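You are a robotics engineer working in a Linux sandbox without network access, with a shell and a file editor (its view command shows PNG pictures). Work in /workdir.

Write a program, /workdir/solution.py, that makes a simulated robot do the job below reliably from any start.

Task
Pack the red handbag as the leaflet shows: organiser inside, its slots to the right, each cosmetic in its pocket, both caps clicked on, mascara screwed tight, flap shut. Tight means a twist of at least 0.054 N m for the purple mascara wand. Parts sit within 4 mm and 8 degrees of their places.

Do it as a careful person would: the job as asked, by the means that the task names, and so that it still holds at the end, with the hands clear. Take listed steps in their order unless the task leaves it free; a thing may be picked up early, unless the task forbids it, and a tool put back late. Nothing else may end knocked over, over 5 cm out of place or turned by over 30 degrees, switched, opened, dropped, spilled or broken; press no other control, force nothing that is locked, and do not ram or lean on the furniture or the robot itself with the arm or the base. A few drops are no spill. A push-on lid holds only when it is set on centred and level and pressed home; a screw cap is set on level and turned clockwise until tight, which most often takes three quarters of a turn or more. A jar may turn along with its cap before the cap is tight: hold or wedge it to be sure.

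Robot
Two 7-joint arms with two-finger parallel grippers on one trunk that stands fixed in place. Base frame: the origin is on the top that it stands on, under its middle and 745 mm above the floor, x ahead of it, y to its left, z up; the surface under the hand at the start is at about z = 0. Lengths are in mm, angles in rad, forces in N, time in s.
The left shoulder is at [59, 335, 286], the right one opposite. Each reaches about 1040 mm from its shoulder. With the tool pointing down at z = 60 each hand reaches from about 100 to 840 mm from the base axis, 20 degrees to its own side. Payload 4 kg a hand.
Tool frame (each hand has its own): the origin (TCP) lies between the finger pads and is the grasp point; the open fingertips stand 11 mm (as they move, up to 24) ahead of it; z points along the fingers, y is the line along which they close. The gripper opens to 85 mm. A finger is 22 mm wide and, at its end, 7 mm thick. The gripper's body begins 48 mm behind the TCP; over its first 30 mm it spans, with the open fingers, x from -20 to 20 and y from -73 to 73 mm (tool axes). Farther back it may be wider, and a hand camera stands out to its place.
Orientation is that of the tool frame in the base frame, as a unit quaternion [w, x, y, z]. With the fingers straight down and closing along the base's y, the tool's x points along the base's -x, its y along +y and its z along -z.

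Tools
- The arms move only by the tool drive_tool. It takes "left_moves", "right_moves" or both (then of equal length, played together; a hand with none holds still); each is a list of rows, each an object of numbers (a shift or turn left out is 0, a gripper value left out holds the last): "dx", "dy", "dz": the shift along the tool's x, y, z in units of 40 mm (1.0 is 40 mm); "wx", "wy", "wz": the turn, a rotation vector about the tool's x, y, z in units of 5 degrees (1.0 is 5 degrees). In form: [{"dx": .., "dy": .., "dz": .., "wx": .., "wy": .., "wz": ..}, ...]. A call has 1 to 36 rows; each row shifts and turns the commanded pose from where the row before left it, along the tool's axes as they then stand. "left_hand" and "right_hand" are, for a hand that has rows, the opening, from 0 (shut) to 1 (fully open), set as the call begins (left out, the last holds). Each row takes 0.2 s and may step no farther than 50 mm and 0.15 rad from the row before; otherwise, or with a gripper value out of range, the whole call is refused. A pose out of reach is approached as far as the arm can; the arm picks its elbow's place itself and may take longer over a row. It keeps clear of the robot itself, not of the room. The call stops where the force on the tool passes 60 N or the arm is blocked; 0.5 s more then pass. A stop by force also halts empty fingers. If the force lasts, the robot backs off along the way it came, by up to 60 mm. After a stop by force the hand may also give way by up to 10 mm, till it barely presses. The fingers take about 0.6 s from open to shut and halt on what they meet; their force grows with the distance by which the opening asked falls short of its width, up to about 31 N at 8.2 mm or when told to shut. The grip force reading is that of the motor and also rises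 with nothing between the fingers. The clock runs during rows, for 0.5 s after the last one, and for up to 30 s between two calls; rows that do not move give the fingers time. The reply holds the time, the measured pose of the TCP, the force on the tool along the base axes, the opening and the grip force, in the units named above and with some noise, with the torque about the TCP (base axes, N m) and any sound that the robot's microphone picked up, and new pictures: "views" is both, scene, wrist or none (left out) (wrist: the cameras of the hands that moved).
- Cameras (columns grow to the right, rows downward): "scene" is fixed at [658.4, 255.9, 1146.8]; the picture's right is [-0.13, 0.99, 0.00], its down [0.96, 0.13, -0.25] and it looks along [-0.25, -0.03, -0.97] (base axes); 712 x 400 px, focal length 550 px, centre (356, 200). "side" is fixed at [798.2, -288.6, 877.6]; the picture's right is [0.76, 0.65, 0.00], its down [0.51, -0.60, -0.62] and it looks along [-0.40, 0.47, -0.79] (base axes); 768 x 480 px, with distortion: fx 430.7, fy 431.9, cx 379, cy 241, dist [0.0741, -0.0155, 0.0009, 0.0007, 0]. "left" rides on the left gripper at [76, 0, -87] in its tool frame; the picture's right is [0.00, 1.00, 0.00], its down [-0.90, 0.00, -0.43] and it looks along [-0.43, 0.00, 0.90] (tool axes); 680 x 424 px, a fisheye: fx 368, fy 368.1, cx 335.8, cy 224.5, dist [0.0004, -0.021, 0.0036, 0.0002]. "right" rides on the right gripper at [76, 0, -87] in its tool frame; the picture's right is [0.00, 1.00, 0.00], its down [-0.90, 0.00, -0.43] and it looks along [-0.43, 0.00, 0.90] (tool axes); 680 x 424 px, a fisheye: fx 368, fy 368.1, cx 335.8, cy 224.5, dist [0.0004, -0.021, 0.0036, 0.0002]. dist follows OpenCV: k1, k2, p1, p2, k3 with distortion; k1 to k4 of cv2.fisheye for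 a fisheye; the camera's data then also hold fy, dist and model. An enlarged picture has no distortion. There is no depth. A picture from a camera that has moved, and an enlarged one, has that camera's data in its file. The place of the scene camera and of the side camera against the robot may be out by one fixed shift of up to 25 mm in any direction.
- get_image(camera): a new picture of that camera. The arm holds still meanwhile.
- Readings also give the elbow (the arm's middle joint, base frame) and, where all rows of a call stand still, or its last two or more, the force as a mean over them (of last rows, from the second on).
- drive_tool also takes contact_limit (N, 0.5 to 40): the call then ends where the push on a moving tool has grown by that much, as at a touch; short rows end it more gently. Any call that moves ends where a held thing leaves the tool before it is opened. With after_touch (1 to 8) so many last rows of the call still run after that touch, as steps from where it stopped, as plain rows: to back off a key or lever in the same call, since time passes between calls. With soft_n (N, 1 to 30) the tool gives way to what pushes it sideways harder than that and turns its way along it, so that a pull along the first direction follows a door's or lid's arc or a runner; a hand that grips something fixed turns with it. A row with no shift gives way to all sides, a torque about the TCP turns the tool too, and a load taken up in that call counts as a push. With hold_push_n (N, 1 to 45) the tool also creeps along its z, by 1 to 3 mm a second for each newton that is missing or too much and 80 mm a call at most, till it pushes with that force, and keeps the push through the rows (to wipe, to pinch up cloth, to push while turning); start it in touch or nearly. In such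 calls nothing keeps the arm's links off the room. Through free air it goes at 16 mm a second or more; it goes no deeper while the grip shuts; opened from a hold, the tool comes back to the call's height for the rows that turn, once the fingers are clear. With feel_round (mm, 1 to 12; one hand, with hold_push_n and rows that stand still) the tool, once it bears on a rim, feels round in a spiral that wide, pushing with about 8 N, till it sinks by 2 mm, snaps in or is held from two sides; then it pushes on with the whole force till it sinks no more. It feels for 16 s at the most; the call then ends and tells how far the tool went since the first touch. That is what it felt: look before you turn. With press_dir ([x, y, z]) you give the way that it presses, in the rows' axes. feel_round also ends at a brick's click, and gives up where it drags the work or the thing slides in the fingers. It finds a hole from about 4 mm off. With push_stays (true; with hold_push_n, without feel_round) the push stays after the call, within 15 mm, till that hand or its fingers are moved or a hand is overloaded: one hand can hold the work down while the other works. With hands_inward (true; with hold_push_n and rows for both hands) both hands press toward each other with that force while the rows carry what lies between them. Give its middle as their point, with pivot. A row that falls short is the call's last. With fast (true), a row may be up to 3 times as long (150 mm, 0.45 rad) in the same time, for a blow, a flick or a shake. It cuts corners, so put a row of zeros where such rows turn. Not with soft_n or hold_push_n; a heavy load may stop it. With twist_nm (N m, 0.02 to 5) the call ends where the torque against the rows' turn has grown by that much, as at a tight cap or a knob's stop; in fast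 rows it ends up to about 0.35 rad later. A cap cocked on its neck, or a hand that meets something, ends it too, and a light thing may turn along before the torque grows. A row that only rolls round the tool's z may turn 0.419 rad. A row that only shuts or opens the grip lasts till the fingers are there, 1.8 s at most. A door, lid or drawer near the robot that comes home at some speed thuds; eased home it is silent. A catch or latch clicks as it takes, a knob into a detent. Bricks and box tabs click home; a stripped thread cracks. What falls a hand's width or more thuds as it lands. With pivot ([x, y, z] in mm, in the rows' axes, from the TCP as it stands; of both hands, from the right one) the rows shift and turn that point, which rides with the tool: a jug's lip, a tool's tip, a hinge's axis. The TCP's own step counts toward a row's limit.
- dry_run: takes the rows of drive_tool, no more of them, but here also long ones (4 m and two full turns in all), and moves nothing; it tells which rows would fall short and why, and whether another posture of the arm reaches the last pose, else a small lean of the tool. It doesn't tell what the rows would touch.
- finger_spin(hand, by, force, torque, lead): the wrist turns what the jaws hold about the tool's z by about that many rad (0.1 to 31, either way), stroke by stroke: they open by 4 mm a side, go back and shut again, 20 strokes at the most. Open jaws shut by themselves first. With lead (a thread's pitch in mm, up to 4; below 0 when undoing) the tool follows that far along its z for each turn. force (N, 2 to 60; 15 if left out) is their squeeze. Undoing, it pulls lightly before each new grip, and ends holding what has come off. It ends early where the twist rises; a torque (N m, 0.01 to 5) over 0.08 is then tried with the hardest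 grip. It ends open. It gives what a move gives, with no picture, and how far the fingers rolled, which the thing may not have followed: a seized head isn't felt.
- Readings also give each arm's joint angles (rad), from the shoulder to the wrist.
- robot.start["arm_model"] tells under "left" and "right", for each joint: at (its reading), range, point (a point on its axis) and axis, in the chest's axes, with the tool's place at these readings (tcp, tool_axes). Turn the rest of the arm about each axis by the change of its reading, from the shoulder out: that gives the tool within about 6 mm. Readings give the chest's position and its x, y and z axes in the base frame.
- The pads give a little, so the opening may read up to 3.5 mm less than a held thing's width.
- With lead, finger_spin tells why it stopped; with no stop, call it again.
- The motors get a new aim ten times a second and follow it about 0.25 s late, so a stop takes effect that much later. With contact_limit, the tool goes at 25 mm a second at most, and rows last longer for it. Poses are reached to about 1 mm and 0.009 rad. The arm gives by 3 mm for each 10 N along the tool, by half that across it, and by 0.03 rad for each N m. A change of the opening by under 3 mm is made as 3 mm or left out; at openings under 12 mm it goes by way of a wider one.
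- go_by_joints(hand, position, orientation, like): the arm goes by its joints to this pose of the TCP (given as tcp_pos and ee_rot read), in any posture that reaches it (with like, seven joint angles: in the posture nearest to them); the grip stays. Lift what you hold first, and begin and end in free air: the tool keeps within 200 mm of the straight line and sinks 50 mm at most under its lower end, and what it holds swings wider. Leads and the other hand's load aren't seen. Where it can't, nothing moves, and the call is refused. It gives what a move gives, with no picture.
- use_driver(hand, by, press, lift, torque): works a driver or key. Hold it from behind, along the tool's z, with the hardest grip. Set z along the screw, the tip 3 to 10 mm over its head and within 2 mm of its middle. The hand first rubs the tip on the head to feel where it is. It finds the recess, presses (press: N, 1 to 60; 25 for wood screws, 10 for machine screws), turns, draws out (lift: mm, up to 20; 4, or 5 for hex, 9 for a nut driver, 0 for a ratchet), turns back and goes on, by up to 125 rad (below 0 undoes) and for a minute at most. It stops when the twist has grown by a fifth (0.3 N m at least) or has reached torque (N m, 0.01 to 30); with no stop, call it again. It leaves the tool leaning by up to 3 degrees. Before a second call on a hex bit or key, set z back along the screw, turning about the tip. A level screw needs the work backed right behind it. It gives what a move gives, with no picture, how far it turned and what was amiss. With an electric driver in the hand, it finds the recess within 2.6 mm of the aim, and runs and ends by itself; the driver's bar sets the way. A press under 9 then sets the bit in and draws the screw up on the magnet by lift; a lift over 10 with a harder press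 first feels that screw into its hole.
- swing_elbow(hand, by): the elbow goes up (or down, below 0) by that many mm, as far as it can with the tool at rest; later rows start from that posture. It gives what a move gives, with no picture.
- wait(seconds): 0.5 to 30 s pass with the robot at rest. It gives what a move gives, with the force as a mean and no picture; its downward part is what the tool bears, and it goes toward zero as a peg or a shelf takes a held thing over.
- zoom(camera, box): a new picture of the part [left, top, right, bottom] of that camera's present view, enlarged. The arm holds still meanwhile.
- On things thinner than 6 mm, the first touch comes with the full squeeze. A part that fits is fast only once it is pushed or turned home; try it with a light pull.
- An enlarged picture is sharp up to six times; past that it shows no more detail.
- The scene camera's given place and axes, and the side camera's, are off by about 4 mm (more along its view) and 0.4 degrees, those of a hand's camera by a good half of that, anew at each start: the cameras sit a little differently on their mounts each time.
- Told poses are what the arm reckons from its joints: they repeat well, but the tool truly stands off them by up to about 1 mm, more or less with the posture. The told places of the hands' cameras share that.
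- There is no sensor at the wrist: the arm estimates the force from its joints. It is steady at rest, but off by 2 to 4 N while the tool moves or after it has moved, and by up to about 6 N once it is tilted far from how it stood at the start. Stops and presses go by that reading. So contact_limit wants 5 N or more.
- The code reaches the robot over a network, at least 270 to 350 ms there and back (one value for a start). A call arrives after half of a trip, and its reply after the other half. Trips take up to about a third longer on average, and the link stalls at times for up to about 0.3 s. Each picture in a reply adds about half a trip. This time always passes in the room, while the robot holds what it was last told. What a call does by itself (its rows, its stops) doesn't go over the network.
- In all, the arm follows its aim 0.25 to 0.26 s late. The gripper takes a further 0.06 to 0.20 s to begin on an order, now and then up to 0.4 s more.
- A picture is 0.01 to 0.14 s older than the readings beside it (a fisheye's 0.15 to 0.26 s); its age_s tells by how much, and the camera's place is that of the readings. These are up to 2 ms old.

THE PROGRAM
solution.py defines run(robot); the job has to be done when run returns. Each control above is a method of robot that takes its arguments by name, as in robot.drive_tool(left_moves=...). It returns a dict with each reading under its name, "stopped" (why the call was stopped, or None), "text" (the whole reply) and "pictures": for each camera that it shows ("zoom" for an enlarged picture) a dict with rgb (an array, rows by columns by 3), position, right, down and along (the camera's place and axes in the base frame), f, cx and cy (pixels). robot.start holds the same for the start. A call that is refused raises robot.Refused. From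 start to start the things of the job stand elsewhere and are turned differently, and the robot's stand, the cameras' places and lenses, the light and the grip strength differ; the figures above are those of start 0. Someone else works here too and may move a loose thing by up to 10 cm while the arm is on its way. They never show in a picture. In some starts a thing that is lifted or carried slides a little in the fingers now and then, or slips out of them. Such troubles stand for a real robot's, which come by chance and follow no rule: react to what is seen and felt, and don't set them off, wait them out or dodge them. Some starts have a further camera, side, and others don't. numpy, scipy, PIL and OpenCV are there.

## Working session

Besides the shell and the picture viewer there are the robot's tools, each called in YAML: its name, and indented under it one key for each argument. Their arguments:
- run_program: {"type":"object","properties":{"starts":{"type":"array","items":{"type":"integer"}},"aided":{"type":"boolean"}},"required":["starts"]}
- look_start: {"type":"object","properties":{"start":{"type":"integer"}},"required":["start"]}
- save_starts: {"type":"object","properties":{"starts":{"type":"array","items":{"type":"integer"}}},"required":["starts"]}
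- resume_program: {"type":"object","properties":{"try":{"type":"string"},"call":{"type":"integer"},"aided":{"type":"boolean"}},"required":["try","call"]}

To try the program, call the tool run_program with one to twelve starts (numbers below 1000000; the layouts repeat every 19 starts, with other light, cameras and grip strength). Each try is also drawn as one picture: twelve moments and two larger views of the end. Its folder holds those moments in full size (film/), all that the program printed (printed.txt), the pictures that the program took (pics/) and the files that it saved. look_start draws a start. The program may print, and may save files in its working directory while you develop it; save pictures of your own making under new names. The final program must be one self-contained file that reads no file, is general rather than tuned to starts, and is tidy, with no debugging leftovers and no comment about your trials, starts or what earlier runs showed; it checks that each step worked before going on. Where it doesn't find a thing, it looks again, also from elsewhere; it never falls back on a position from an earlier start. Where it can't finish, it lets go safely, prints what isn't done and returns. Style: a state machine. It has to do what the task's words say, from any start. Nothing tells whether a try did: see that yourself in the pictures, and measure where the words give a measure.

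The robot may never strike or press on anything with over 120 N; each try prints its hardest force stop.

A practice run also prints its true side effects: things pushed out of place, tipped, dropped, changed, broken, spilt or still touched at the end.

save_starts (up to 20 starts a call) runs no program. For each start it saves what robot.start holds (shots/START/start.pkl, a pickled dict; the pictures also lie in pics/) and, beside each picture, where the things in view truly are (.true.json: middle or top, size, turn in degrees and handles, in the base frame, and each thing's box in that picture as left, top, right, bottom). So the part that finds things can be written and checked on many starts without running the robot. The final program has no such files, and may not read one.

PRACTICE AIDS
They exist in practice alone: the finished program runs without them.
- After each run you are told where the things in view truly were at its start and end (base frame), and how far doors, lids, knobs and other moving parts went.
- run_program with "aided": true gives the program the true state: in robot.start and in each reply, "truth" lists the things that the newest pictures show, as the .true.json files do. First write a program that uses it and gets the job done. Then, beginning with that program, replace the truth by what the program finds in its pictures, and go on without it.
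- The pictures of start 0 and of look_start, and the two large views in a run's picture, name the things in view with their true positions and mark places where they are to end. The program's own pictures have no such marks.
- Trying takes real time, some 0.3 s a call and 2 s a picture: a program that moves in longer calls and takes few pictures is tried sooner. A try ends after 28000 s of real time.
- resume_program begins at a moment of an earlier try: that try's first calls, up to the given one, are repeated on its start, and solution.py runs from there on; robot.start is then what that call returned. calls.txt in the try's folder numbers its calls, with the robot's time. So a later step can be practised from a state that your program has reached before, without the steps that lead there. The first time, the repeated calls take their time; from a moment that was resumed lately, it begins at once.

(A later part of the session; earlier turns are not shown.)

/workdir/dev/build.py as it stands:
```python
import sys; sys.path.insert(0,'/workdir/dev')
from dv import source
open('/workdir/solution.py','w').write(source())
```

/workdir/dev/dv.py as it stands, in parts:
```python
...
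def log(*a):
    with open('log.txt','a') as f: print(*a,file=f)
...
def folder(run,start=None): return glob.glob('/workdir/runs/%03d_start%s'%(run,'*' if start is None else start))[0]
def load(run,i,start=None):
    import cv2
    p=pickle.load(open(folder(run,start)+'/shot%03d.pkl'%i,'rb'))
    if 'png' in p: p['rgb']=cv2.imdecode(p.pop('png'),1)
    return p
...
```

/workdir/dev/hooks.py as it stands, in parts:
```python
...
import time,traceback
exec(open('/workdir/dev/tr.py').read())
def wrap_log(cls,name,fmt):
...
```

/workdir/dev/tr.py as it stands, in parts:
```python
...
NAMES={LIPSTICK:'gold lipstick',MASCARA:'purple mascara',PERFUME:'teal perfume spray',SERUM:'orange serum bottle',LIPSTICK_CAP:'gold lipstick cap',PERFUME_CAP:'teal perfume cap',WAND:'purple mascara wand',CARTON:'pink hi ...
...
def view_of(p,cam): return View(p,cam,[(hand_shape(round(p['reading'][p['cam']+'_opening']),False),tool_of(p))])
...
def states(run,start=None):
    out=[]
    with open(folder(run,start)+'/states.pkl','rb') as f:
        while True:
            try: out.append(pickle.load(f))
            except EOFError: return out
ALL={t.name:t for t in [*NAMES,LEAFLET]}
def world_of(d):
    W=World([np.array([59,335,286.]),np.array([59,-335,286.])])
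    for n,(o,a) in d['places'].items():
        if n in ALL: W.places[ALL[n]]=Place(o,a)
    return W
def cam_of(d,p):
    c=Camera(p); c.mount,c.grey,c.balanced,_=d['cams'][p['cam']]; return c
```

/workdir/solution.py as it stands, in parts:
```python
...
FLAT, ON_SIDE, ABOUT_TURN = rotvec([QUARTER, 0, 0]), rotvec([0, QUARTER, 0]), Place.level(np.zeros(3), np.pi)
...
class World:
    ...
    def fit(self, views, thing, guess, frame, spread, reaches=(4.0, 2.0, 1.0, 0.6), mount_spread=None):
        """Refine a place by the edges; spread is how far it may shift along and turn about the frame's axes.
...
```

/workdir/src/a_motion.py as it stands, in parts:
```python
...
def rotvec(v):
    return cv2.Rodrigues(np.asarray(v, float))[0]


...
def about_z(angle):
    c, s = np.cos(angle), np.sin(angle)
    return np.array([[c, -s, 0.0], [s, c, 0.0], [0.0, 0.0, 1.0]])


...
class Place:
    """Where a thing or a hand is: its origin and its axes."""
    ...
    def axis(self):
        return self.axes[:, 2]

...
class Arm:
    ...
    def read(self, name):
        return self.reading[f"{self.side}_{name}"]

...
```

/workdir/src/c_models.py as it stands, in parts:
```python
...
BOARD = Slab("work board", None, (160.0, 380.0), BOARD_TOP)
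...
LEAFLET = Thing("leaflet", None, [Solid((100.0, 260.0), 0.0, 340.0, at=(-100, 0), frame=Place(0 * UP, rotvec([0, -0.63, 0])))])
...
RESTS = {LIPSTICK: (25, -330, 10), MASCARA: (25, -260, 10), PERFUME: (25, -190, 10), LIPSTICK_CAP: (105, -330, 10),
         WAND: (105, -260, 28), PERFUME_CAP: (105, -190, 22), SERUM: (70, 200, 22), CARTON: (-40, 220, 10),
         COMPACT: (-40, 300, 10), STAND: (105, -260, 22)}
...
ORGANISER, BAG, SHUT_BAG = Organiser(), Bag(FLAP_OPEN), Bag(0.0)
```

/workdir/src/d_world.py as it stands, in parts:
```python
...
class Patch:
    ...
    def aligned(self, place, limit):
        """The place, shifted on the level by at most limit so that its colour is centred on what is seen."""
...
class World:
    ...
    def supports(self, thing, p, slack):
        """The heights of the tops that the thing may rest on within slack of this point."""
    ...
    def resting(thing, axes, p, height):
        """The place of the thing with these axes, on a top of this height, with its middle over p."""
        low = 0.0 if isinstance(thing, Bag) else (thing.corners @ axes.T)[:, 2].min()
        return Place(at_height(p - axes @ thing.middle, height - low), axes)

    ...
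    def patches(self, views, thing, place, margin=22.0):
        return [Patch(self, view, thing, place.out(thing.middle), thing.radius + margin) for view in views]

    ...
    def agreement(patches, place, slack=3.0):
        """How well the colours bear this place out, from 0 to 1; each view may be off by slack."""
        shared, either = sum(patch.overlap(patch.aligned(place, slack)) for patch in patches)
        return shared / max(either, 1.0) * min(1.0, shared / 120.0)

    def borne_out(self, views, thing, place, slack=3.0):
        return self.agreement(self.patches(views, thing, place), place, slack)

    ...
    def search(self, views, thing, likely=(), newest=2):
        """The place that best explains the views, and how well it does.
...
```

```bash
cd /workdir && cp -r src old/src_068 && cat > /tmp/lean.py <<'E'
exec(open('/workdir/dev/tr.py').read())
import json,time,types,re
def leanings(thing):
    tilts=[rotvec([a,0,0]) for a in np.arange(0.2,1.5,0.2)]
    if isinstance(thing,Slab): tilts+=[rotvec([0,a,0]) for a in (0.2,0.4)]+[rotvec([a,0,0])@ON_SIDE for a in np.arange(0.2,1.5,0.3)]
    return [about_z(a)@t for a in np.radians(np.arange(0,360,20)) for t in tilts]
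def lean(self,views,thing,near):
    middle=near.out(thing.middle); patches=self.patches(views,thing,near,35.0); trials=[]
    for axes,height in product(leanings(thing),self.supports(thing,middle,15.0)):
        place=self.resting(thing,axes,middle,height-SINK)
        for patch in patches[-2:]: place=patch.aligned(place,40.0)
        trials.append((self.agreement(patches,place,4.0),place))
    out=[]
    for _,guess in sorted(trials,key=lambda t:-t[0])[:TOP]:
        spread=[4.,4.,4.,.12,.12,.12*isinstance(thing,Slab)]
        frame=guess@Place(thing.middle)
        place,share=self.fit(views,thing,guess,frame,spread,(6.,4.,2.5,1.5,.8))
        out.append((place,.75*self.borne_out(views,thing,place)+.25*share))
    return max(out,key=lambda e:e[1])
SINK,TOP=4.,4
def cases():
    for f in sorted(glob.glob('/workdir/runs/067_start*/drops.json')):
        st=int(f.split('start')[1].split('/')[0]); S=[s for s in states(67,st) if s['state']=='rec']
        for line,d in zip(open(f),S):
            r=json.loads(line)
            if len(r['shots'])>2: yield 67,st,d,ALL[r['thing']],r['shots'][1:]
    for fo in sorted(glob.glob('/workdir/runs/0[56]*/states.pkl')):
        run,st=map(int,re.findall(r'(\d+)_start(\d+)',fo)[0])
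        if run not in RUNS: continue
        S=states(run,st); L=open(folder(run,st)+'/log.txt').read()
        for m in re.finditer(r'== FIND ([a-z ]+) call (\d+)(.*?)(?===|\Z)',L,re.S):
            th=ALL[m.group(1)]; ks=[int(k) for k in re.findall(r'shot (\d+)',m.group(3))][-2:]
            if len(ks)==2 and all(load(run,k,st).get('model')!='fisheye' for k in ks) and th is not ORGANISER:
                yield run,st,[s for s in S if s['call']==int(m.group(2))][-1],th,ks
RUNS=list(map(int,sys.argv[2:]))
for n,(run,st,d,th,ks) in enumerate(cases()):
    if n%2!=int(sys.argv[1]): continue
    W=world_of(d); W.places.pop(th,None)
    if run<63: W.places[LEAFLET]=W.places[BOARD]@Place([-200,300,0])
    P=[load(run,k,st) for k in ks]; V=[view_of(p,cam_of(d,p)) for p in P]
    t=[t for p in P for t in p['truth'] or [] if t['name']==NAMES[th]]
    if not t: continue
    t=t[0]
    def rep(pl,sc): return 'None' if pl is None else 'tilt %3.0f err %4.1f sc %.2f'%(np.degrees(np.arccos(np.clip(pl.axis[2],-1,1))),np.linalg.norm(pl.out(th.middle)-t['centre']),sc)
    a=W.search(V,th,[W.places[BOARD]@Place(RESTS[th])])
    t0=time.time(); b=lean(W,V,th,a[0])
    print('%d %3d %-18s true %3d z %d | plain %s | lean %s %.1fs'%(run,st,th.name,t['tilt'],t['centre'][2],rep(*a),rep(*b),time.time()-t0),flush=True)
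E
(python3 /tmp/lean.py 0 68 55 > /tmp/l0.txt 2>&1 & python3 /tmp/lean.py 1 68 55 > /tmp/l1.txt 2>&1; wait); cat /tmp/l0.txt /tmp/l1.txt | sort -k1.31,1.34 -n | cut -c1-130
```

```text
55   3 highlighter carton true   0 z 58 | plain tilt   0 err  0.7 sc 0.85 | lean tilt   1 err  0.4 sc 0.74 1.4s
55   3 lipstick           true   0 z 36 | plain tilt   0 err  1.1 sc 0.86 | lean tilt   6 err  5.2 sc 0.70 3.7s
55 109 perfume            true   0 z 40 | plain tilt   0 err  0.7 sc 0.82 | lean tilt  11 err  3.8 sc 0.66 2.1s
55 113 highlighter carton true   0 z 58 | plain tilt   0 err  0.6 sc 0.84 | lean tilt   0 err  0.6 sc 0.85 1.4s
55 113 lipstick           true   0 z 36 | plain tilt   0 err  0.6 sc 0.80 | lean tilt   4 err  4.0 sc 0.72 2.1s
55 132 lipstick           true   0 z 36 | plain tilt   0 err  0.6 sc 0.83 | lean tilt   4 err  3.3 sc 0.70 2.1s
68   2 serum              true   0 z 69 | plain tilt   0 err  0.7 sc 0.88 | lean tilt   7 err  5.3 sc 0.72 2.1s
68   5 lipstick           true   0 z 36 | plain tilt   0 err  1.3 sc 0.86 | lean tilt   3 err  2.9 sc 0.68 3.9s
68   5 mascara            true   0 z 41 | plain tilt   0 err  1.0 sc 1.02 | lean tilt   8 err  9.4 sc 0.74 0.7s
68   5 mascara            true   0 z 41 | plain tilt   0 err  1.4 sc 1.02 | lean tilt   9 err 10.3 sc 0.76 0.7s
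68   5 serum              true   0 z 69 | plain tilt   0 err  0.6 sc 0.88 | lean tilt  10 err  5.8 sc 0.65 2.1s
68  10 perfume            true   0 z 40 | plain tilt   0 err  0.5 sc 0.82 | lean tilt   0 err  0.4 sc 0.81 3.7s
68  14 perfume            true   0 z 40 | plain tilt   0 err  0.6 sc 0.81 | lean tilt   7 err  3.7 sc 0.75 2.1s
68  16 perfume            true   0 z 40 | plain tilt   0 err  0.4 sc 0.80 | lean tilt   7 err  5.1 sc 0.72 3.6s
68 198 lipstick           true   0 z 46 | plain tilt   0 err  1.0 sc 0.96 | lean tilt  11 err  6.3 sc 0.57 2.2s
68 198 mascara wand       true   0 z 70 | plain tilt   0 err  2.3 sc 0.90 | lean tilt   7 err 12.3 sc 0.54 1.6s
68 198 perfume cap        true   0 z 35 | plain tilt   0 err  1.0 sc 0.97 | lean tilt   5 err  0.7 sc 0.81 0.6s
68 198 serum              true   0 z 69 | plain tilt   0 err  1.0 sc 0.85 | lean tilt   7 err  5.1 sc 0.70 2.1s
67   7 highlighter carton true   9 z 47 | plain tilt   0 err  1.7 sc 0.64 | lean tilt  12 err  7.3 sc 0.72 1.4s
68 198 mascara            true  11 z 44 | plain tilt   0 err  5.4 sc 0.59 | lean tilt  11 err  2.8 sc 0.86 0.7s
67   2 mascara            true  12 z 44 | plain tilt   0 err  5.5 sc 0.63 | lean tilt  15 err  4.4 sc 0.83 0.7s
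68  14 highlighter carton true  12 z 48 | plain tilt   0 err  6.5 sc 0.58 | lean tilt  13 err  2.7 sc 0.79 1.3s
67   2 perfume            true  13 z 53 | plain tilt   0 err 10.6 sc 0.55 | lean tilt  13 err  1.6 sc 0.79 2.2s
68  14 blusher compact    true  13 z 43 | plain tilt   0 err  4.0 sc 0.65 | lean tilt  12 err  5.5 sc 0.74 1.3s
68  14 lipstick           true  14 z 49 | plain tilt   0 err  5.6 sc 0.44 | lean tilt  13 err  1.6 sc 0.79 2.1s
68 198 highlighter carton true  14 z 49 | plain tilt   0 err  8.4 sc 0.51 | lean tilt  13 err  1.2 sc 0.78 1.3s
67   0 blusher compact    true  15 z 44 | plain tilt  90 err 21.5 sc 0.54 | lean tilt  17 err  3.7 sc 0.75 1.4s
67   5 highlighter carton true  15 z 50 | plain tilt   0 err  8.9 sc 0.53 | lean tilt  16 err  1.4 sc 0.76 1.4s
67   0 highlighter carton true  16 z 51 | plain tilt   0 err  9.0 sc 0.59 | lean tilt  16 err  3.2 sc 0.74 1.4s
68 198 perfume            true  16 z 53 | plain tilt   0 err  7.8 sc 0.53 | lean tilt  15 err  5.0 sc 0.78 2.2s
67   5 blusher compact    true  17 z 44 | plain tilt   0 err  7.5 sc 0.59 | lean tilt  18 err  1.9 sc 0.83 1.3s
67   7 blusher compact    true  17 z 44 | plain tilt   0 err 13.1 sc 0.59 | lean tilt  17 err  1.1 sc 0.91 1.3s
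68   2 blusher compact    true  17 z 44 | plain tilt   0 err  7.2 sc 0.51 | lean tilt  13 err  2.4 sc 0.69 1.3s
68  14 lipstick cap       true  17 z 35 | plain tilt   0 err  5.6 sc 0.59 | lean tilt  16 err  5.6 sc 0.72 0.6s
68  14 mascara            true  17 z 43 | plain tilt  90 err 22.6 sc 0.43 | lean tilt  16 err  6.5 sc 0.80 0.7s
55 132 blusher compact    true  18 z 52 | plain tilt   0 err 337.5 sc 0.36 | lean tilt  90 err 338.5 sc 0.36 1.3s
55 132 blusher compact    true  18 z 52 | plain tilt   0 err 374.1 sc 0.32 | lean tilt  90 err 367.3 sc 0.28 1.2s
55 132 blusher compact    true  18 z 52 | plain tilt   0 err 69.4 sc 0.08 | lean tilt  11 err 68.4 sc 0.00 1.0s
55 132 blusher compact    true  18 z 52 | plain tilt  90 err  9.3 sc 0.39 | lean tilt  91 err 14.9 sc 0.32 1.3s
55 132 blusher compact    true  18 z 52 | plain tilt  90 err 392.4 sc 0.35 | lean tilt  79 err 360.4 sc 0.59 1.3s
67   5 mascara            true  18 z 46 | plain tilt  90 err 23.8 sc 0.46 | lean tilt  17 err  2.6 sc 0.83 0.7s
67 198 blusher compact    true  18 z 45 | plain tilt   0 err  6.6 sc 0.75 | lean tilt  12 err  6.4 sc 0.73 1.3s
68   5 highlighter carton true  18 z 50 | plain tilt   0 err  9.8 sc 0.47 | lean tilt  18 err  1.0 sc 0.82 1.4s
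67 198 lipstick           true  21 z 50 | plain tilt  90 err 23.2 sc 0.42 | lean tilt  21 err  0.3 sc 0.83 2.2s
68   5 lipstick cap       true  21 z 35 | plain tilt  90 err  6.2 sc 0.53 | lean tilt  20 err  3.0 sc 0.80 0.6s
68   2 highlighter carton true  22 z 50 | plain tilt   0 err 12.0 sc 0.44 | lean tilt  22 err  1.4 sc 0.83 1.4s
68 198 blusher compact    true  22 z 44 | plain tilt   0 err  9.0 sc 0.49 | lean tilt  22 err  1.8 sc 0.83 1.3s
67  10 highlighter carton true  23 z 54 | plain tilt   0 err 13.9 sc 0.49 | lean tilt  23 err  1.7 sc 0.87 1.4s
67  10 mascara            true  23 z 46 | plain tilt  90 err 21.4 sc 0.53 | lean tilt  23 err  1.2 sc 0.88 0.7s
55 109 perfume cap        true  89 z 33 | plain tilt  90 err  0.7 sc 0.89 | lean tilt  82 err  0.2 sc 0.76 0.6s
55 113 perfume cap        true  89 z 33 | plain tilt  90 err  0.6 sc 0.88 | lean tilt  83 err  1.0 sc 0.81 0.6s
55 132 lipstick cap       true  89 z 31 | plain tilt  90 err  1.3 sc 0.84 | lean tilt  89 err  1.6 sc 0.84 0.6s
55   3 blusher compact    true  90 z 44 | plain tilt  90 err  1.1 sc 0.77 | lean tilt  89 err  8.5 sc 0.62 1.3s
55   3 mascara            true  90 z 30 | plain tilt  90 err  0.3 sc 0.88 | lean tilt  81 err  4.1 sc 0.77 0.7s
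55   3 mascara wand       true  90 z 30 | plain tilt  90 err  0.8 sc 0.83 | lean tilt  83 err  4.2 sc 0.74 1.7s
55   3 perfume            true  90 z 34 | plain tilt  90 err  1.2 sc 0.86 | lean tilt  84 err  0.8 sc 0.76 2.1s
55   3 serum              true  90 z 36 | plain tilt  90 err  1.2 sc 0.63 | lean tilt  82 err  4.8 sc 0.58 2.1s
55   4 blusher compact    true  90 z 28 | plain tilt  90 err  3.5 sc 0.85 | lean tilt  90 err  1.6 sc 0.82 1.3s
55   4 highlighter carton true  90 z 30 | plain tilt  90 err  1.9 sc 0.86 | lean tilt  90 err  1.9 sc 0.78 1.4s
55   4 lipstick           true  90 z 9 | plain tilt  90 err  1.2 sc 0.75 | lean tilt  86 err  1.8 sc 0.75 2.1s
55   4 lipstick cap       true  90 z 10 | plain tilt  90 err  2.5 sc 0.85 | lean tilt  84 err  2.0 sc 0.69 0.6s
55   4 mascara            true  90 z 30 | plain tilt  90 err  0.4 sc 0.86 | lean tilt  88 err  1.7 sc 0.78 0.7s
55   4 mascara wand       true  90 z 30 | plain tilt  90 err  2.1 sc 0.76 | lean tilt  86 err  2.5 sc 0.67 1.7s
55   4 serum              true  90 z 36 | plain tilt  90 err  1.2 sc 0.80 | lean tilt  82 err  2.8 sc 0.75 2.1s
55  96 blusher compact    true  90 z 28 | plain tilt  90 err  1.7 sc 0.89 | lean tilt  90 err  1.4 sc 0.82 1.4s
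55  96 blusher compact    true  90 z 44 | plain tilt  90 err  3.0 sc 0.66 | lean tilt  92 err  6.4 sc 0.65 1.3s
55  96 mascara            true  90 z 30 | plain tilt  90 err  1.0 sc 0.90 | lean tilt  83 err  2.5 sc 0.74 0.7s
55  96 mascara            true  90 z 30 | plain tilt  90 err  1.1 sc 0.89 | lean tilt  80 err  4.1 sc 0.80 0.7s
55  96 perfume            true  90 z 34 | plain tilt  90 err  0.9 sc 0.87 | lean tilt  81 err  2.9 sc 0.77 2.2s
55  96 serum              true  90 z 36 | plain tilt  90 err  0.7 sc 0.76 | lean tilt  78 err  6.4 sc 0.60 2.1s
55  96 serum              true  90 z 36 | plain tilt  90 err  0.8 sc 0.75 | lean tilt  81 err  6.2 sc 0.61 2.1s
55  96 serum              true  90 z 36 | plain tilt  90 err  1.0 sc 0.74 | lean tilt  78 err  6.8 sc 0.60 2.1s
55  96 serum              true  90 z 36 | plain tilt  90 err  2.2 sc 0.74 | lean tilt  83 err 45.6 sc 0.60 2.1s
55  96 serum              true  90 z 36 | plain tilt  90 err  2.2 sc 0.74 | lean tilt  83 err 45.9 sc 0.62 2.0s
55  96 serum              true  90 z 36 | plain tilt  90 err  2.3 sc 0.73 | lean tilt  79 err  7.3 sc 0.61 2.1s
55  96 serum              true  90 z 36 | plain tilt  90 err  2.4 sc 0.75 | lean tilt  78 err  5.9 sc 0.61 2.0s
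55 109 lipstick           true  90 z 10 | plain tilt  90 err  0.8 sc 0.86 | lean tilt  87 err  0.5 sc 0.80 2.1s
55 109 mascara wand       true  90 z 30 | plain tilt  90 err  0.1 sc 0.81 | lean tilt  84 err  3.6 sc 0.74 1.7s
55 109 mascara wand       true  90 z 30 | plain tilt  90 err  0.2 sc 0.81 | lean tilt  85 err  3.2 sc 0.77 1.7s
55 109 mascara wand       true  90 z 30 | plain tilt  90 err  0.2 sc 0.81 | lean tilt  88 err  1.4 sc 0.75 1.7s
55 109 mascara wand       true  90 z 30 | plain tilt  90 err  0.3 sc 0.81 | lean tilt  87 err  1.4 sc 0.73 1.6s
55 109 mascara wand       true  90 z 30 | plain tilt  90 err  0.4 sc 0.83 | lean tilt  86 err  2.5 sc 0.75 1.7s
55 109 mascara wand       true  90 z 30 | plain tilt  90 err  1.5 sc 0.73 | lean tilt  83 err  4.8 sc 0.64 1.7s
55 109 mascara wand       true  90 z 30 | plain tilt  90 err  1.5 sc 0.77 | lean tilt  83 err  4.6 sc 0.65 1.7s
55 113 blusher compact    true  90 z 28 | plain tilt  90 err  1.2 sc 0.87 | lean tilt  85 err  5.9 sc 0.92 1.3s
55 113 lipstick cap       true  90 z 10 | plain tilt  90 err  0.7 sc 0.85 | lean tilt  89 err  1.3 sc 0.82 0.6s
55 113 mascara            true  90 z 30 | plain tilt  90 err  1.1 sc 0.93 | lean tilt  90 err  0.9 sc 0.94 0.7s
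55 113 mascara wand       true  90 z 30 | plain tilt  90 err  1.1 sc 0.78 | lean tilt  88 err  1.7 sc 0.73 2.8s
55 113 perfume            true  90 z 11 | plain tilt  90 err  1.6 sc 0.80 | lean tilt  81 err  1.8 sc 0.70 2.1s
55 113 perfume            true  90 z 12 | plain tilt  90 err  3.0 sc 0.88 | lean tilt  85 err  3.8 sc 0.83 2.1s
55 113 serum              true  90 z 36 | plain tilt  90 err  2.3 sc 0.71 | lean tilt  83 err  2.1 sc 0.69 2.0s
55 132 lipstick cap       true  90 z 10 | plain tilt  90 err  0.5 sc 0.86 | lean tilt  89 err  0.7 sc 0.83 0.6s
55 132 mascara            true  90 z 30 | plain tilt  90 err  1.9 sc 0.84 | lean tilt  90 err  2.4 sc 0.83 0.7s
55 132 mascara            true  90 z 30 | plain tilt  90 err  2.1 sc 0.88 | lean tilt  81 err  1.6 sc 0.80 0.7s
55 132 mascara wand       true  90 z 30 | plain tilt  90 err  2.8 sc 0.74 | lean tilt  88 err  3.1 sc 0.73 1.7s
55 132 perfume            true  90 z 11 | plain tilt  90 err  1.5 sc 0.75 | lean tilt  57 err 21.8 sc 0.58 2.2s
68   2 lipstick           true  90 z 32 | plain tilt  90 err  1.1 sc 0.79 | lean tilt  89 err  1.9 sc 0.82 2.1s
68   2 lipstick cap       true  90 z 10 | plain tilt  90 err  0.9 sc 0.94 | lean tilt  86 err  1.5 sc 0.78 1.1s
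68   2 mascara            true  90 z 30 | plain tilt  90 err  1.0 sc 0.88 | lean tilt  90 err  1.1 sc 0.92 0.8s
68   5 blusher compact    true  90 z 28 | plain tilt  90 err  0.3 sc 0.89 | lean tilt  90 err  0.4 sc 0.90 1.4s
68   5 perfume            true  90 z 11 | plain tilt  90 err  0.5 sc 0.88 | lean tilt  82 err  2.9 sc 0.77 2.2s
68   5 perfume            true  90 z 34 | plain tilt  90 err  0.9 sc 0.87 | lean tilt  84 err  1.4 sc 0.80 2.1s
68   5 perfume            true  90 z 34 | plain tilt  90 err  1.3 sc 0.86 | lean tilt  82 err  2.2 sc 0.79 2.2s
68   5 perfume            true  90 z 34 | plain tilt  90 err  2.1 sc 0.88 | lean tilt  84 err  3.5 sc 0.81 2.2s
68  10 perfume            true  90 z 12 | plain tilt  90 err  1.3 sc 0.87 | lean tilt  83 err  1.4 sc 0.79 3.8s
68  10 perfume            true  90 z 12 | plain tilt  90 err  1.6 sc 0.88 | lean tilt  84 err  2.2 sc 0.79 3.8s
68  10 perfume            true  90 z 12 | plain tilt  90 err  1.7 sc 0.87 | lean tilt  83 err  1.9 sc 0.79 3.8s
68  10 perfume            true  90 z 12 | plain tilt  90 err  1.9 sc 0.87 | lean tilt  83 err  1.8 sc 0.79 3.8s
68  10 perfume            true  90 z 12 | plain tilt  90 err  2.0 sc 0.87 | lean tilt  83 err  1.8 sc 0.78 3.9s
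68  10 perfume            true  90 z 12 | plain tilt  90 err  2.0 sc 0.88 | lean tilt  84 err  1.7 sc 0.80 4.0s
68  10 perfume            true  90 z 12 | plain tilt  90 err  2.2 sc 0.88 | lean tilt  83 err  2.0 sc 0.79 3.8s
68  14 perfume            true  90 z 11 | plain tilt  90 err  1.0 sc 0.63 | lean tilt  87 err  1.5 sc 0.83 2.0s
68  14 serum              true  90 z 36 | plain tilt  90 err  1.5 sc 0.76 | lean tilt  81 err  3.2 sc 0.72 2.1s
55   3 perfume cap        true 180 z 35 | plain tilt   0 err  0.6 sc 0.83 | lean tilt   9 err  2.2 sc 0.79 0.9s
55 132 perfume cap        true 180 z 35 | plain tilt   0 err  1.3 sc 0.74 | lean tilt   8 err  1.5 sc 0.64 0.6s
```

```bash
cd /workdir; ls; wc -l src/*.py; python3 dev/build.py; wc -l solution.py; awk 'length>130' solution.py | head; diff <(cat old/sol_066.py) solution.py | head -300
```

```text
__pycache__
dev
my
old
pics
runs
shots
show_truth.py
solution.py
src
start0
   321 src/a_motion.py
   190 src/b_view.py
   209 src/c_models.py
   333 src/d_world.py
   422 src/e_hands.py
   609 src/f_job.py
  2084 total
2094 solution.py
664a665
> BOARD.solids += [Solid(slab.half + 2.5, 0.0, BOARD_TOP + 0.1, 0.0, "black", RESTS[slab][:2]) for slab in (CARTON, COMPACT)]
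732c733
<     return bool(place.axis[2] > 0.9)
---
>     return bool(place.axis[2] > 0.5)
963,965c964,975
<         """Whether the thing can be there without reaching far into the board or the bag."""
<         return all(other.distance(self.places[other].within(place.out(thing.skin))).min() > -5.0
<                    for other in (BOARD, BAG) if other in self.places and thing is not BAG)
---
>         """Whether the thing can be there without reaching far into the board or through the bag's wall."""
>         if thing is BAG:
>             return True
>         skin = place.out(thing.skin)
>         sides = BAG.inside.distance(self.places[BAG].within(skin[skin[:, 2] < RIM]) * [1, 1, 0] + RIM * UP)
>         straddles = (sides < -5.0).any() and (sides > 8.0).any()
>         return not straddles and BOARD.distance(self.places[BOARD].within(skin)).min() > -5.0
> 
>     def hidden(self, view, thing, place):
>         """The share of the thing that the view would not show."""
>         skin = place.out(thing.skin)
>         return 1.0 - (self.visible(view.eye, skin, [thing], view.screens) & view.shows(view.project(skin))).mean()
982a993,1002
>     def askew(self, views, thing, mouth):
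>         """The place of the thing if it leans with its foot caught in the mouth of a hole; None if it seems not to lean."""
>         patches = self.patches(views, thing, mouth)
>         guesses = [mouth.nudged(np.r_[0, 0, 0, tilt * heading(k * np.pi / 6)]).backed(depth)
>                    for tilt, k, depth in product((0.15, 0.3, 0.45), range(12), (3.0, 6.5, 10.0))]
>         guess = max(guesses, key=lambda place: self.agreement(patches, place, 1.0))
>         spread = [2.0, 2.0, 3.0, 0.1, 0.1, 0.05 * isinstance(thing, Slab)]
>         place = self.fit(views, thing, guess, mouth, spread, (5.0, 3.0, 1.5, 0.8))[0]
>         return place if 0.7 < place.axis[2] < 0.996 else None
> 
1034a1055,1056
>                 if thing.colour == "black" and not home:  # The shadow behind another thing looks like a part of it.
>                     bonus = -0.6 * min(self.hidden(other, thing, place) for other in views)
1095a1118,1122
>     def may_reach(self, pose):
>         """The other hand is parked whenever this one moves, and is given a wide berth."""
>         clear = all(apart(pose.origin, park.origin) > 200.0 for side, park in PARKS.items() if side != self.side)
>         return clear and super().may_reach(pose)
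> 
1267,1268c1294,1297
<     """From above or at a lean; psi is the turn that the hand will have when it packs the thing."""
<     round_ = isinstance(thing, Turned)
---
>     """From above, along the thing or at a lean to it; psi is the turn that the hand will have when it packs the thing."""
>     round_, hinge = isinstance(thing, Turned), np.cross(UP, place.axis) * np.sign(place.axis[2])
>     askew = Place(place.out(thing.middle), rotvec(unit(hinge) * np.arcsin(np.linalg.norm(hinge))))
>     yaw = (askew.inverse() @ place).yaw
1270c1299
<         tips = place.out(thing.middle) + about_z(place.yaw) @ (np.array(point, float) - thing.middle)
---
>         tips = about_z(yaw) @ (np.array(point, float) - thing.middle)
1273c1302
<                 pose = Place.hand(tips, (psi if round_ else place.yaw + turn) + extra, lean).backed(tip_reach(width))
---
>                 pose = askew @ Place.hand(tips, (psi if round_ else yaw + turn) + extra, lean).backed(tip_reach(width))
1462c1491
<             (20, 30, 0), (-90, 400, 0), (-240, 130, 0)]
---
>             (20, 30, 0), (-90, 400, 0), (-240, 130, 0), (-100, -680, 0)]
1585,1588c1614,1622
<     def likely(self, thing):
<         """Where the thing may well be: in the board's place for it, or in its own once it has been brought there."""
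<         rests = [self.places[BOARD] @ Place(RESTS[thing])] if thing in RESTS else []
<         return rests + [self.seat(thing)] if self.delivered else rests
---
>     def likely(self, thing, views):
>         """Where the thing may well be: in the board's place for it, or in its own once it has been brought there.
> 
>         After a trouble it may also stand askew in the mouth of either, which takes two views to tell.
>         """
>         homes = [(self.places[BOARD] @ Place(RESTS[thing]), BOARD_TOP - RESTS[thing][2])] if thing in RESTS else []
>         homes += [(self.seat(thing), self.entry(thing) * (thing in POCKETS))] if self.delivered else []
>         mouths = [home.shifted(depth * UP) for home, depth in homes if depth > 0 and self.troubles and len(views) > 1]
>         return [home for home, _ in homes] + list(filter(None, (self.world.askew(views, thing, mouth) for mouth in mouths)))
1600c1634
<                     results[thing] = results.get(thing) or self.world.search(views, thing, self.likely(thing), newest)
---
>                     results[thing] = results.get(thing) or self.world.search(views, thing, self.likely(thing, views), newest)
1623c1657
<         place, score = self.world.search(views, thing, self.likely(thing) + [place])
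---
>         place, score = self.world.search(views, thing, self.likely(thing, views) + [place])
1712c1746
<             homes = [place.origin for place in self.likely(thing) if apart(place.origin, last) > 100.0]
---
>             homes = [place.origin for place in self.likely(thing, []) if apart(place.origin, last) > 100.0]
```

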